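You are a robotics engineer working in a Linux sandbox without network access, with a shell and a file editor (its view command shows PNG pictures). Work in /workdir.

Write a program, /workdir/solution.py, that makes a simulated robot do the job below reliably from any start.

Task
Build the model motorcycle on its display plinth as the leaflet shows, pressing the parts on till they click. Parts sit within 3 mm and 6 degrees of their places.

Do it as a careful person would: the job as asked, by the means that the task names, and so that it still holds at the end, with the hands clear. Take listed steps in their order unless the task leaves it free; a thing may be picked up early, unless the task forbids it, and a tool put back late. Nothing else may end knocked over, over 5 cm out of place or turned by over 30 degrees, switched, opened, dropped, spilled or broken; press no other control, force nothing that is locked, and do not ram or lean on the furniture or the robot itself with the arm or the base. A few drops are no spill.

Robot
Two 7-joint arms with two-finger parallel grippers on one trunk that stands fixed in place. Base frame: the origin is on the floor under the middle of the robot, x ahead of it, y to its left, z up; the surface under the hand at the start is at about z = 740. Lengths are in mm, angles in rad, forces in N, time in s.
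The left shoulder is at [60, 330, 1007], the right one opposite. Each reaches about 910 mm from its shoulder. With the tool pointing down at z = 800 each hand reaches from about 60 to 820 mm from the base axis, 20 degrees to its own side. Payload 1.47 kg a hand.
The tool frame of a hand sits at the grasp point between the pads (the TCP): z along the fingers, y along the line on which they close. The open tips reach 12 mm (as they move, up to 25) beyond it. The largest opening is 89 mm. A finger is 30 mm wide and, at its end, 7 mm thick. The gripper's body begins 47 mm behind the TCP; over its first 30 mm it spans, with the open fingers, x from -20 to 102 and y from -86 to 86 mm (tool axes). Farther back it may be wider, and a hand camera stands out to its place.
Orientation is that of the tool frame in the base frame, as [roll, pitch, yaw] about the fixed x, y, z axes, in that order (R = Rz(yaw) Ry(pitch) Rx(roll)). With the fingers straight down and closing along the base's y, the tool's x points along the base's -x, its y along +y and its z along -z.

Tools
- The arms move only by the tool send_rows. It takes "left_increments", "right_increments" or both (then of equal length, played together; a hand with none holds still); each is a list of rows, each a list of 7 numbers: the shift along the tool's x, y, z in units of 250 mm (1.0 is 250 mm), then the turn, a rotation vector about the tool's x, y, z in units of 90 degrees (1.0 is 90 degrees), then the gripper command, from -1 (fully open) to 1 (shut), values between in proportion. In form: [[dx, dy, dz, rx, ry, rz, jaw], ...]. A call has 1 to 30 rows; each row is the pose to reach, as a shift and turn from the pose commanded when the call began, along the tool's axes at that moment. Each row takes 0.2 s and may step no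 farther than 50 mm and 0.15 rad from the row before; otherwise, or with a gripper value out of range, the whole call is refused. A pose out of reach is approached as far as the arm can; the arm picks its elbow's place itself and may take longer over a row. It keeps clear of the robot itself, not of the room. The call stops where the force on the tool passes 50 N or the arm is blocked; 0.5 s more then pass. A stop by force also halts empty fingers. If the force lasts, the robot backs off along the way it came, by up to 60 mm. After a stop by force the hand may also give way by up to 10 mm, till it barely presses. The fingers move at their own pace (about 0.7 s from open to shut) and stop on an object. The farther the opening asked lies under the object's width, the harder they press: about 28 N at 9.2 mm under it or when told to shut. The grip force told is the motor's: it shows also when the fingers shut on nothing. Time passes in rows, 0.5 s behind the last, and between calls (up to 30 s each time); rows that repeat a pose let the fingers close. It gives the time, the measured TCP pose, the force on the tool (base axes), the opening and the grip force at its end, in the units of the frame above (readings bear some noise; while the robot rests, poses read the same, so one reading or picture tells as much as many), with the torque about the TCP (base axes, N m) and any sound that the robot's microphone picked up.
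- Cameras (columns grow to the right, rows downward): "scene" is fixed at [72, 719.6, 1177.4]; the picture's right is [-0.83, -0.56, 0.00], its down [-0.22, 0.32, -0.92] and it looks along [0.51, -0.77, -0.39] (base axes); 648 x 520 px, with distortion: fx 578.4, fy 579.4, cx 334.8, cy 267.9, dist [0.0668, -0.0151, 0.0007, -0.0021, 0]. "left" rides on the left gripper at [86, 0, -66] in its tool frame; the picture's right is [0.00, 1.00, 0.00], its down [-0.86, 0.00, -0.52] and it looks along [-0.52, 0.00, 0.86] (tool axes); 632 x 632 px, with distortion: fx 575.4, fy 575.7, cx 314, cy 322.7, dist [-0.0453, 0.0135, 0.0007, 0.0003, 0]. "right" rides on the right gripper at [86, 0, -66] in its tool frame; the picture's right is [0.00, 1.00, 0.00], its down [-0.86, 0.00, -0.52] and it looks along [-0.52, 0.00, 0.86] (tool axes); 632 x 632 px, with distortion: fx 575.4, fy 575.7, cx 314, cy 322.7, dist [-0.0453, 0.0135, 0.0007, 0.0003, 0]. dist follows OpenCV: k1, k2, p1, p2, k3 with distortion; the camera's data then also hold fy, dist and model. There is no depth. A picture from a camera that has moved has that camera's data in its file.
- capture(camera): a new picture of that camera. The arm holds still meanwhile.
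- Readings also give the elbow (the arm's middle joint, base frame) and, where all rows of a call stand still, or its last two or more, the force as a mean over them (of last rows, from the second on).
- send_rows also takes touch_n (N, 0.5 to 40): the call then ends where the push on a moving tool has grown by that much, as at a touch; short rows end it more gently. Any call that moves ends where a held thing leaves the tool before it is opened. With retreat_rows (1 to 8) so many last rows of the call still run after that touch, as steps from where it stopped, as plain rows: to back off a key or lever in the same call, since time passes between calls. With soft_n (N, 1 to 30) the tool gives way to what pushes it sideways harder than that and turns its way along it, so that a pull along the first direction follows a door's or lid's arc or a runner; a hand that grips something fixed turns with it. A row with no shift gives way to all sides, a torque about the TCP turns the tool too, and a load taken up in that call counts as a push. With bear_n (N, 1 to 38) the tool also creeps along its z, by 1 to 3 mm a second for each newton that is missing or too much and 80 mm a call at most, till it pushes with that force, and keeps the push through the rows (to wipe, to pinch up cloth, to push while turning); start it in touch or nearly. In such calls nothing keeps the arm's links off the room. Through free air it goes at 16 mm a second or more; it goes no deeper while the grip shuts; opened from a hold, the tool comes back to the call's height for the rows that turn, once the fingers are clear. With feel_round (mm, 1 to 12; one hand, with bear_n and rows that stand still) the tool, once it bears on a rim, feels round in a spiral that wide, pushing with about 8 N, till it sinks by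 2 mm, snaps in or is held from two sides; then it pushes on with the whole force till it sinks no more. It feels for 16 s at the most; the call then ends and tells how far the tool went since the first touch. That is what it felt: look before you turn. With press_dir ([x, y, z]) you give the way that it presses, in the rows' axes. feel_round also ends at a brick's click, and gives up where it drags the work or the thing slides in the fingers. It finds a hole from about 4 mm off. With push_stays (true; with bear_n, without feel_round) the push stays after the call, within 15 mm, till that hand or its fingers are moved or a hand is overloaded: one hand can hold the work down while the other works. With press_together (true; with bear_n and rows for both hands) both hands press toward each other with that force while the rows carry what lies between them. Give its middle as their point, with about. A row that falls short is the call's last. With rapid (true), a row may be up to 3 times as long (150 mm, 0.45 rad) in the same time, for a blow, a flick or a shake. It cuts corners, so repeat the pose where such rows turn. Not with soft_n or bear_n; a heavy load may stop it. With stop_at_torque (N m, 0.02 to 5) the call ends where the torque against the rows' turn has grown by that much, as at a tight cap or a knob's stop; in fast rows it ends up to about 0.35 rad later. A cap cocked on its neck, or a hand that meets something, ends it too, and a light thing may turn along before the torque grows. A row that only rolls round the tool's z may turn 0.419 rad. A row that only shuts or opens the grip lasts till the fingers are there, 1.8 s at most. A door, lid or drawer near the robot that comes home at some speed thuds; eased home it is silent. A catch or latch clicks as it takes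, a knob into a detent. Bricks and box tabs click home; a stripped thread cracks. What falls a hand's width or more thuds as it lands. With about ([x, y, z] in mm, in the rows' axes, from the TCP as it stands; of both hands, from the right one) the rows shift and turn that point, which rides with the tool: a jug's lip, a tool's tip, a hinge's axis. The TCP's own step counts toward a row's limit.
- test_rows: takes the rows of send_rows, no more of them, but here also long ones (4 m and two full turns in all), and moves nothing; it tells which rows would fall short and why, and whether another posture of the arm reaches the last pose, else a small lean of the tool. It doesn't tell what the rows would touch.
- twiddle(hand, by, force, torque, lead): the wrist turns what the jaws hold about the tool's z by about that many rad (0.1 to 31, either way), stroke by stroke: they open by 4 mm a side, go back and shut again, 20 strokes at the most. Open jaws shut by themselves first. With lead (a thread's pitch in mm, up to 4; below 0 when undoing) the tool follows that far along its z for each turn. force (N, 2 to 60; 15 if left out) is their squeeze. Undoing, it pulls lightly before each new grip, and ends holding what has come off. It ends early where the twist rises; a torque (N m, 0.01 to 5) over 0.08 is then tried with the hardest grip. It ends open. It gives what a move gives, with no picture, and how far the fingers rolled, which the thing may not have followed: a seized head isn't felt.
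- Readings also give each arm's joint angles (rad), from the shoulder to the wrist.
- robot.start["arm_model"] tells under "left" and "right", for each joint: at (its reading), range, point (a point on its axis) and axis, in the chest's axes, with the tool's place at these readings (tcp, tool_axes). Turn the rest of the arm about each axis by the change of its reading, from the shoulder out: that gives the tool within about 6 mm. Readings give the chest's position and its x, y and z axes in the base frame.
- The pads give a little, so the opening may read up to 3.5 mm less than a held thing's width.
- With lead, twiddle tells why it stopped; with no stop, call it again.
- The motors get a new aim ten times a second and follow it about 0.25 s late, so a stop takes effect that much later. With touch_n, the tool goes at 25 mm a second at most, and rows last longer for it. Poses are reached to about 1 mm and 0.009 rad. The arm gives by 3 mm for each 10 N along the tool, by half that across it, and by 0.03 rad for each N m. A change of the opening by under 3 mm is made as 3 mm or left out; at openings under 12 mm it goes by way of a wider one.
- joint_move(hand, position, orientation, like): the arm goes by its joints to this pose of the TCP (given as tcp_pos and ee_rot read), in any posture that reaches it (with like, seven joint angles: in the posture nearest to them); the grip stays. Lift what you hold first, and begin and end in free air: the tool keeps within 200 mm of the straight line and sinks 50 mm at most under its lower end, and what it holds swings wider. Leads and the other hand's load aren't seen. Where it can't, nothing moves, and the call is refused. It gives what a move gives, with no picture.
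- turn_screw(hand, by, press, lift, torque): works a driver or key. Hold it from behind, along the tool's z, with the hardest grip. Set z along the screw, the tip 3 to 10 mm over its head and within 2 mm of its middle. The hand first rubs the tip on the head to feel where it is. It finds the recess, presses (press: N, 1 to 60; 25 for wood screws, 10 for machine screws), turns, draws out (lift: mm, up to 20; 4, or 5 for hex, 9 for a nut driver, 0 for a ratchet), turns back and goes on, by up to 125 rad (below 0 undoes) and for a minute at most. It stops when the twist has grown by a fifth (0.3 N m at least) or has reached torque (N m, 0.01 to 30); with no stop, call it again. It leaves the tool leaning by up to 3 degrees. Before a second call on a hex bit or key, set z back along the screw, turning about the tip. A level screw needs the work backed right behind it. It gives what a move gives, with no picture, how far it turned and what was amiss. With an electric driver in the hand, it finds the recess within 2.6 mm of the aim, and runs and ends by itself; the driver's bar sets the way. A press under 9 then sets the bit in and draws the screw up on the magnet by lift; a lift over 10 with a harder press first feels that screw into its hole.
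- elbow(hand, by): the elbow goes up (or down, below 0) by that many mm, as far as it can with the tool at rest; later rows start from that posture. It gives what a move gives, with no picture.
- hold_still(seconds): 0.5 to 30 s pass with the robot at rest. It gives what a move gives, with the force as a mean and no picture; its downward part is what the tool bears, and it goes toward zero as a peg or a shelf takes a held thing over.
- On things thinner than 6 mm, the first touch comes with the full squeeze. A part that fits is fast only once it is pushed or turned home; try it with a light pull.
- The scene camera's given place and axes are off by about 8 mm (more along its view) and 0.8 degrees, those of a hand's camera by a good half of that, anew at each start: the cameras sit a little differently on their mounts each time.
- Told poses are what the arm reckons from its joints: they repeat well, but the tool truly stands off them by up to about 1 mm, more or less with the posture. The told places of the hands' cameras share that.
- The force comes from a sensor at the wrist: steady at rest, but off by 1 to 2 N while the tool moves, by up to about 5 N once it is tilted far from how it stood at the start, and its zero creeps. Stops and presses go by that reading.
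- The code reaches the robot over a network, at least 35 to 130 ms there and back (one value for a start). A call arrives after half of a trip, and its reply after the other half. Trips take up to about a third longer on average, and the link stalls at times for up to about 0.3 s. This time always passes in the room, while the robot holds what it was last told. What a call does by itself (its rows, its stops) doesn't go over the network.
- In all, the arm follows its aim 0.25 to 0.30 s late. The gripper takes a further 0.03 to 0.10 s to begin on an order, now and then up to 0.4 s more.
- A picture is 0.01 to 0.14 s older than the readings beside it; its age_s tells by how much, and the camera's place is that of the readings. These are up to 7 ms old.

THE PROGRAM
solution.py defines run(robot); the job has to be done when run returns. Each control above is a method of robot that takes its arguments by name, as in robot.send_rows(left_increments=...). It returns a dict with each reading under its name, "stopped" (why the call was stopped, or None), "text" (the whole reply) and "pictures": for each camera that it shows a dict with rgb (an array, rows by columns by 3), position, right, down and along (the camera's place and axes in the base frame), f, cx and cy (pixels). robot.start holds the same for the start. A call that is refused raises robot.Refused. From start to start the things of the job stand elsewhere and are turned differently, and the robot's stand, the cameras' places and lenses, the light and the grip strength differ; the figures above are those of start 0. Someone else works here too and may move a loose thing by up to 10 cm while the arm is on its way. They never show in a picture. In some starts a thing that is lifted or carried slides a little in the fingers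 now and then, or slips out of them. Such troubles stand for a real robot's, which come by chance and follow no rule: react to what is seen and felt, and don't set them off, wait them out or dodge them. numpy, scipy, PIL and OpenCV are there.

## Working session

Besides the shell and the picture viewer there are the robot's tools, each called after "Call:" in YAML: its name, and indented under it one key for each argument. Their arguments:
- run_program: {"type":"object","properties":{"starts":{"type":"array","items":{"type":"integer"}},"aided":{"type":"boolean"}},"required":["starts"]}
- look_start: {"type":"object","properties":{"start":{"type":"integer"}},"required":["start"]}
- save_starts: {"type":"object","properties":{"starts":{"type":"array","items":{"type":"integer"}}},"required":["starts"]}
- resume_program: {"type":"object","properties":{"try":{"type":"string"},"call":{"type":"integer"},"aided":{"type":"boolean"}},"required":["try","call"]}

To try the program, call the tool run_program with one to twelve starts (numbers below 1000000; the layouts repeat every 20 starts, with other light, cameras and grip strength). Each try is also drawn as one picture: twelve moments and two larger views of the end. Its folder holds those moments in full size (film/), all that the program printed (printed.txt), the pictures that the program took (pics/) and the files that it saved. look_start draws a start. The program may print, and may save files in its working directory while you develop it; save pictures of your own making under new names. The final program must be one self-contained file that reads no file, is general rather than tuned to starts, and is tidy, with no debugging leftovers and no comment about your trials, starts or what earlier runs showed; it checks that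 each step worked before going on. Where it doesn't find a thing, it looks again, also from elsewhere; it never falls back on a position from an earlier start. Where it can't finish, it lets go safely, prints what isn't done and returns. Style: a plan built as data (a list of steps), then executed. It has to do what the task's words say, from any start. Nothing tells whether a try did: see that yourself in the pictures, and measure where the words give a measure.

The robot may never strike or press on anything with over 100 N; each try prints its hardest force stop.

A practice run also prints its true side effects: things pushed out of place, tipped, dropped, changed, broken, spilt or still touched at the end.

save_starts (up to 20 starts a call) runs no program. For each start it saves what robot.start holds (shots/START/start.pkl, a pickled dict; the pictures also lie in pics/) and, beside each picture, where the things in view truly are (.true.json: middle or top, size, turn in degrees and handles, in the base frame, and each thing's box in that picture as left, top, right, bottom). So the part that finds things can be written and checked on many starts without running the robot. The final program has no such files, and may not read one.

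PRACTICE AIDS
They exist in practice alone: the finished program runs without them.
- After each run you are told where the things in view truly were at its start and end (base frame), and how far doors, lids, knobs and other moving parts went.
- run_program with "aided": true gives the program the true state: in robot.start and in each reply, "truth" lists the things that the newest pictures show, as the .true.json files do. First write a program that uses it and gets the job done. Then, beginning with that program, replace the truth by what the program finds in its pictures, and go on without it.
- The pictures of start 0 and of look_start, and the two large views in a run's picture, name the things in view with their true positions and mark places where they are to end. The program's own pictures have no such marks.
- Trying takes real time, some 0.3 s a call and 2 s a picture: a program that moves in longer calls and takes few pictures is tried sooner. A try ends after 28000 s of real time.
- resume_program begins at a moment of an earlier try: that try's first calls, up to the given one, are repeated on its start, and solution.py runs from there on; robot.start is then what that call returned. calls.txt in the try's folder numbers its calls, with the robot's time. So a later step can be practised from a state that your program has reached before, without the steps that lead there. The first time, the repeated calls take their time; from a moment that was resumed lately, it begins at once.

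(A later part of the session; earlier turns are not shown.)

View /tmp/a.png

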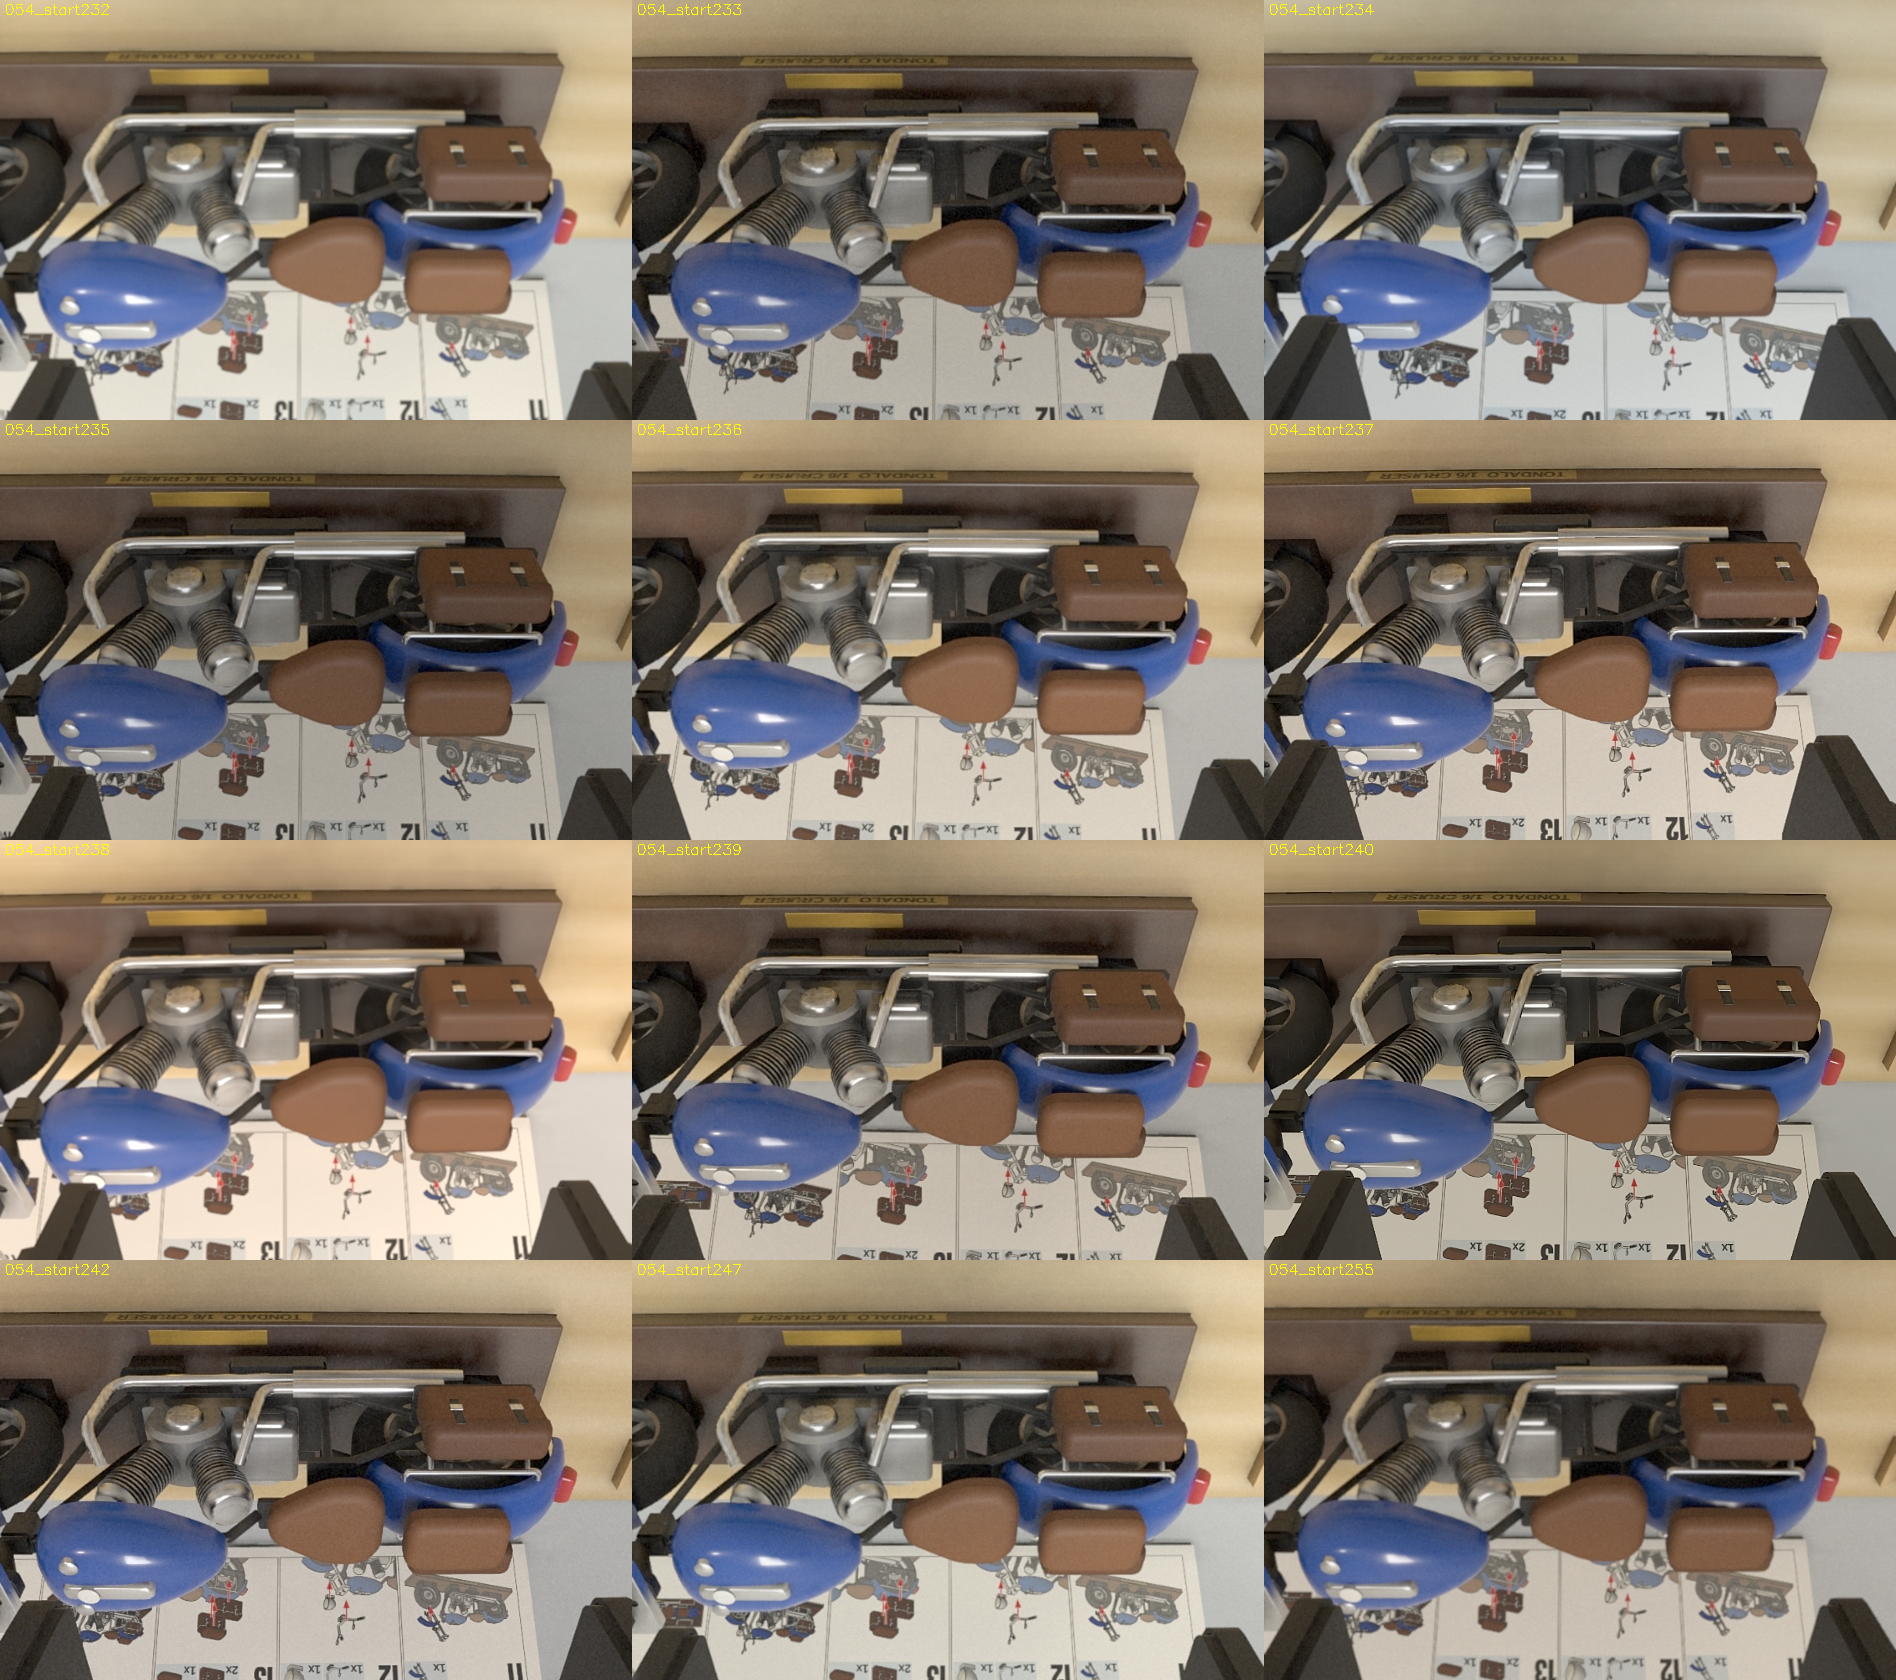

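View /tmp/b.png

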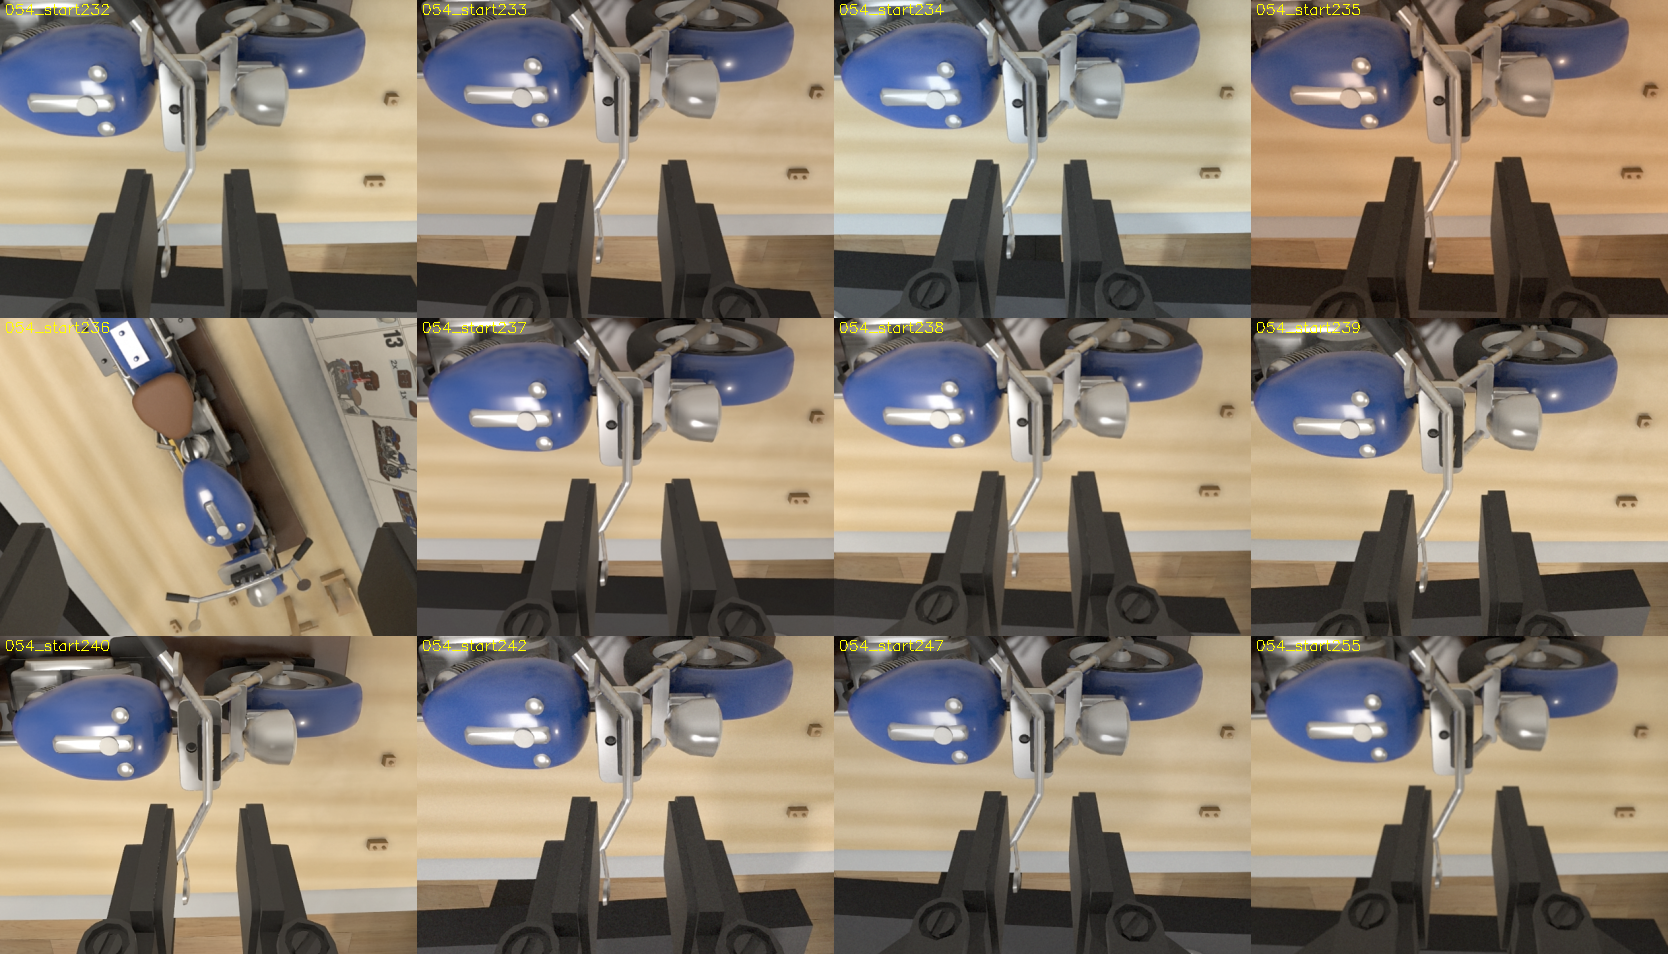

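```bash
cd /workdir; cmp solution.py runs/054_start255/solution.py && cmp solution.py runs/053_start220/solution.py && echo same; cat runs/05[34]_start*/printed.txt | sed -E 's/the (wide |narrow |rear |front |right |left |pillion )?[a-z]+ (slipped|missed its|has slid|is not where)/X \2/' | sort | uniq -c; grep -l slipped runs/05[34]_start*/printed.txt | wc -l; grep -l "missed its" runs/05[34]_start*/printed.txt | wc -l; head -30 solution.py; grep -n -i "print(\|trial\|earlier\|debug\|open(\|truth" solution.py
```

```text
same
      2 Setback: X has slid too far in the fingers.
      3 Setback: X is not where it seemed to be.
     11 Setback: X missed its pegs.
      7 Setback: X slipped out of the fingers.
      1 Setback: the fingers missed the rear cylinder.
      1 Setback: the plinth is no longer where it was.
      1 Setback: the right hand touched something too early.
     24 The motorcycle is built.
6
8
"""Builds the model motorcycle on its plinth.

The parts are modelled as convex solids, whose edges are fitted to the pictures of the hand cameras. PLAN lists them in
the leaflet's order. Job fetches each part, turns it upright from hand to hand if it has fallen over, sets it on its
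pegs and presses it till its clip is heard. Each step is checked by sight, touch and sound, and is repeated if it failed.
"""
import re
from collections import Counter, namedtuple
from contextlib import suppress
from itertools import islice, product, takewhile

import cv2
import numpy as np
from scipy.spatial import ConvexHull
from scipy.spatial.transform import Rotation

# ---------------------------------------------------------------- poses (4 x 4, mm)

X, Y, Z = np.eye(3)


def pose(R=np.eye(3), p=(0, 0, 0)):
    T = np.eye(4)
    T[:3, :3], T[:3, 3] = R, p
    return T


def shift(x, y=None, z=None):
    return pose(p=x if y is None else (x, y, z))

1759:                print(f'Setback: {trouble}.')
1790:    print('Not done: ' + '; '.join(reasons) if reasons else 'The motorcycle is built.')
```

View /workdir/runs/054_start255/film.png

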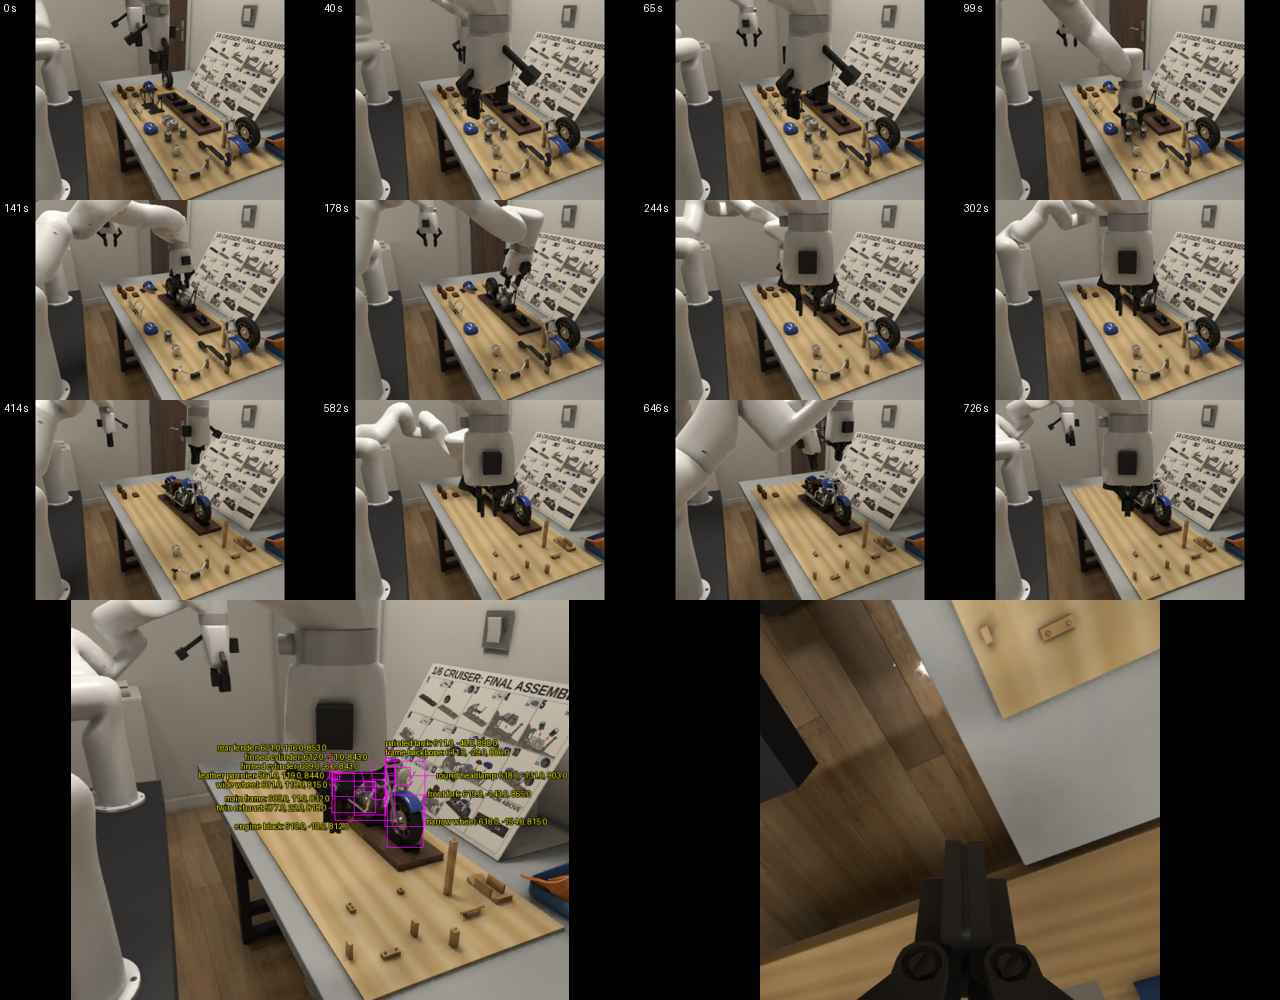

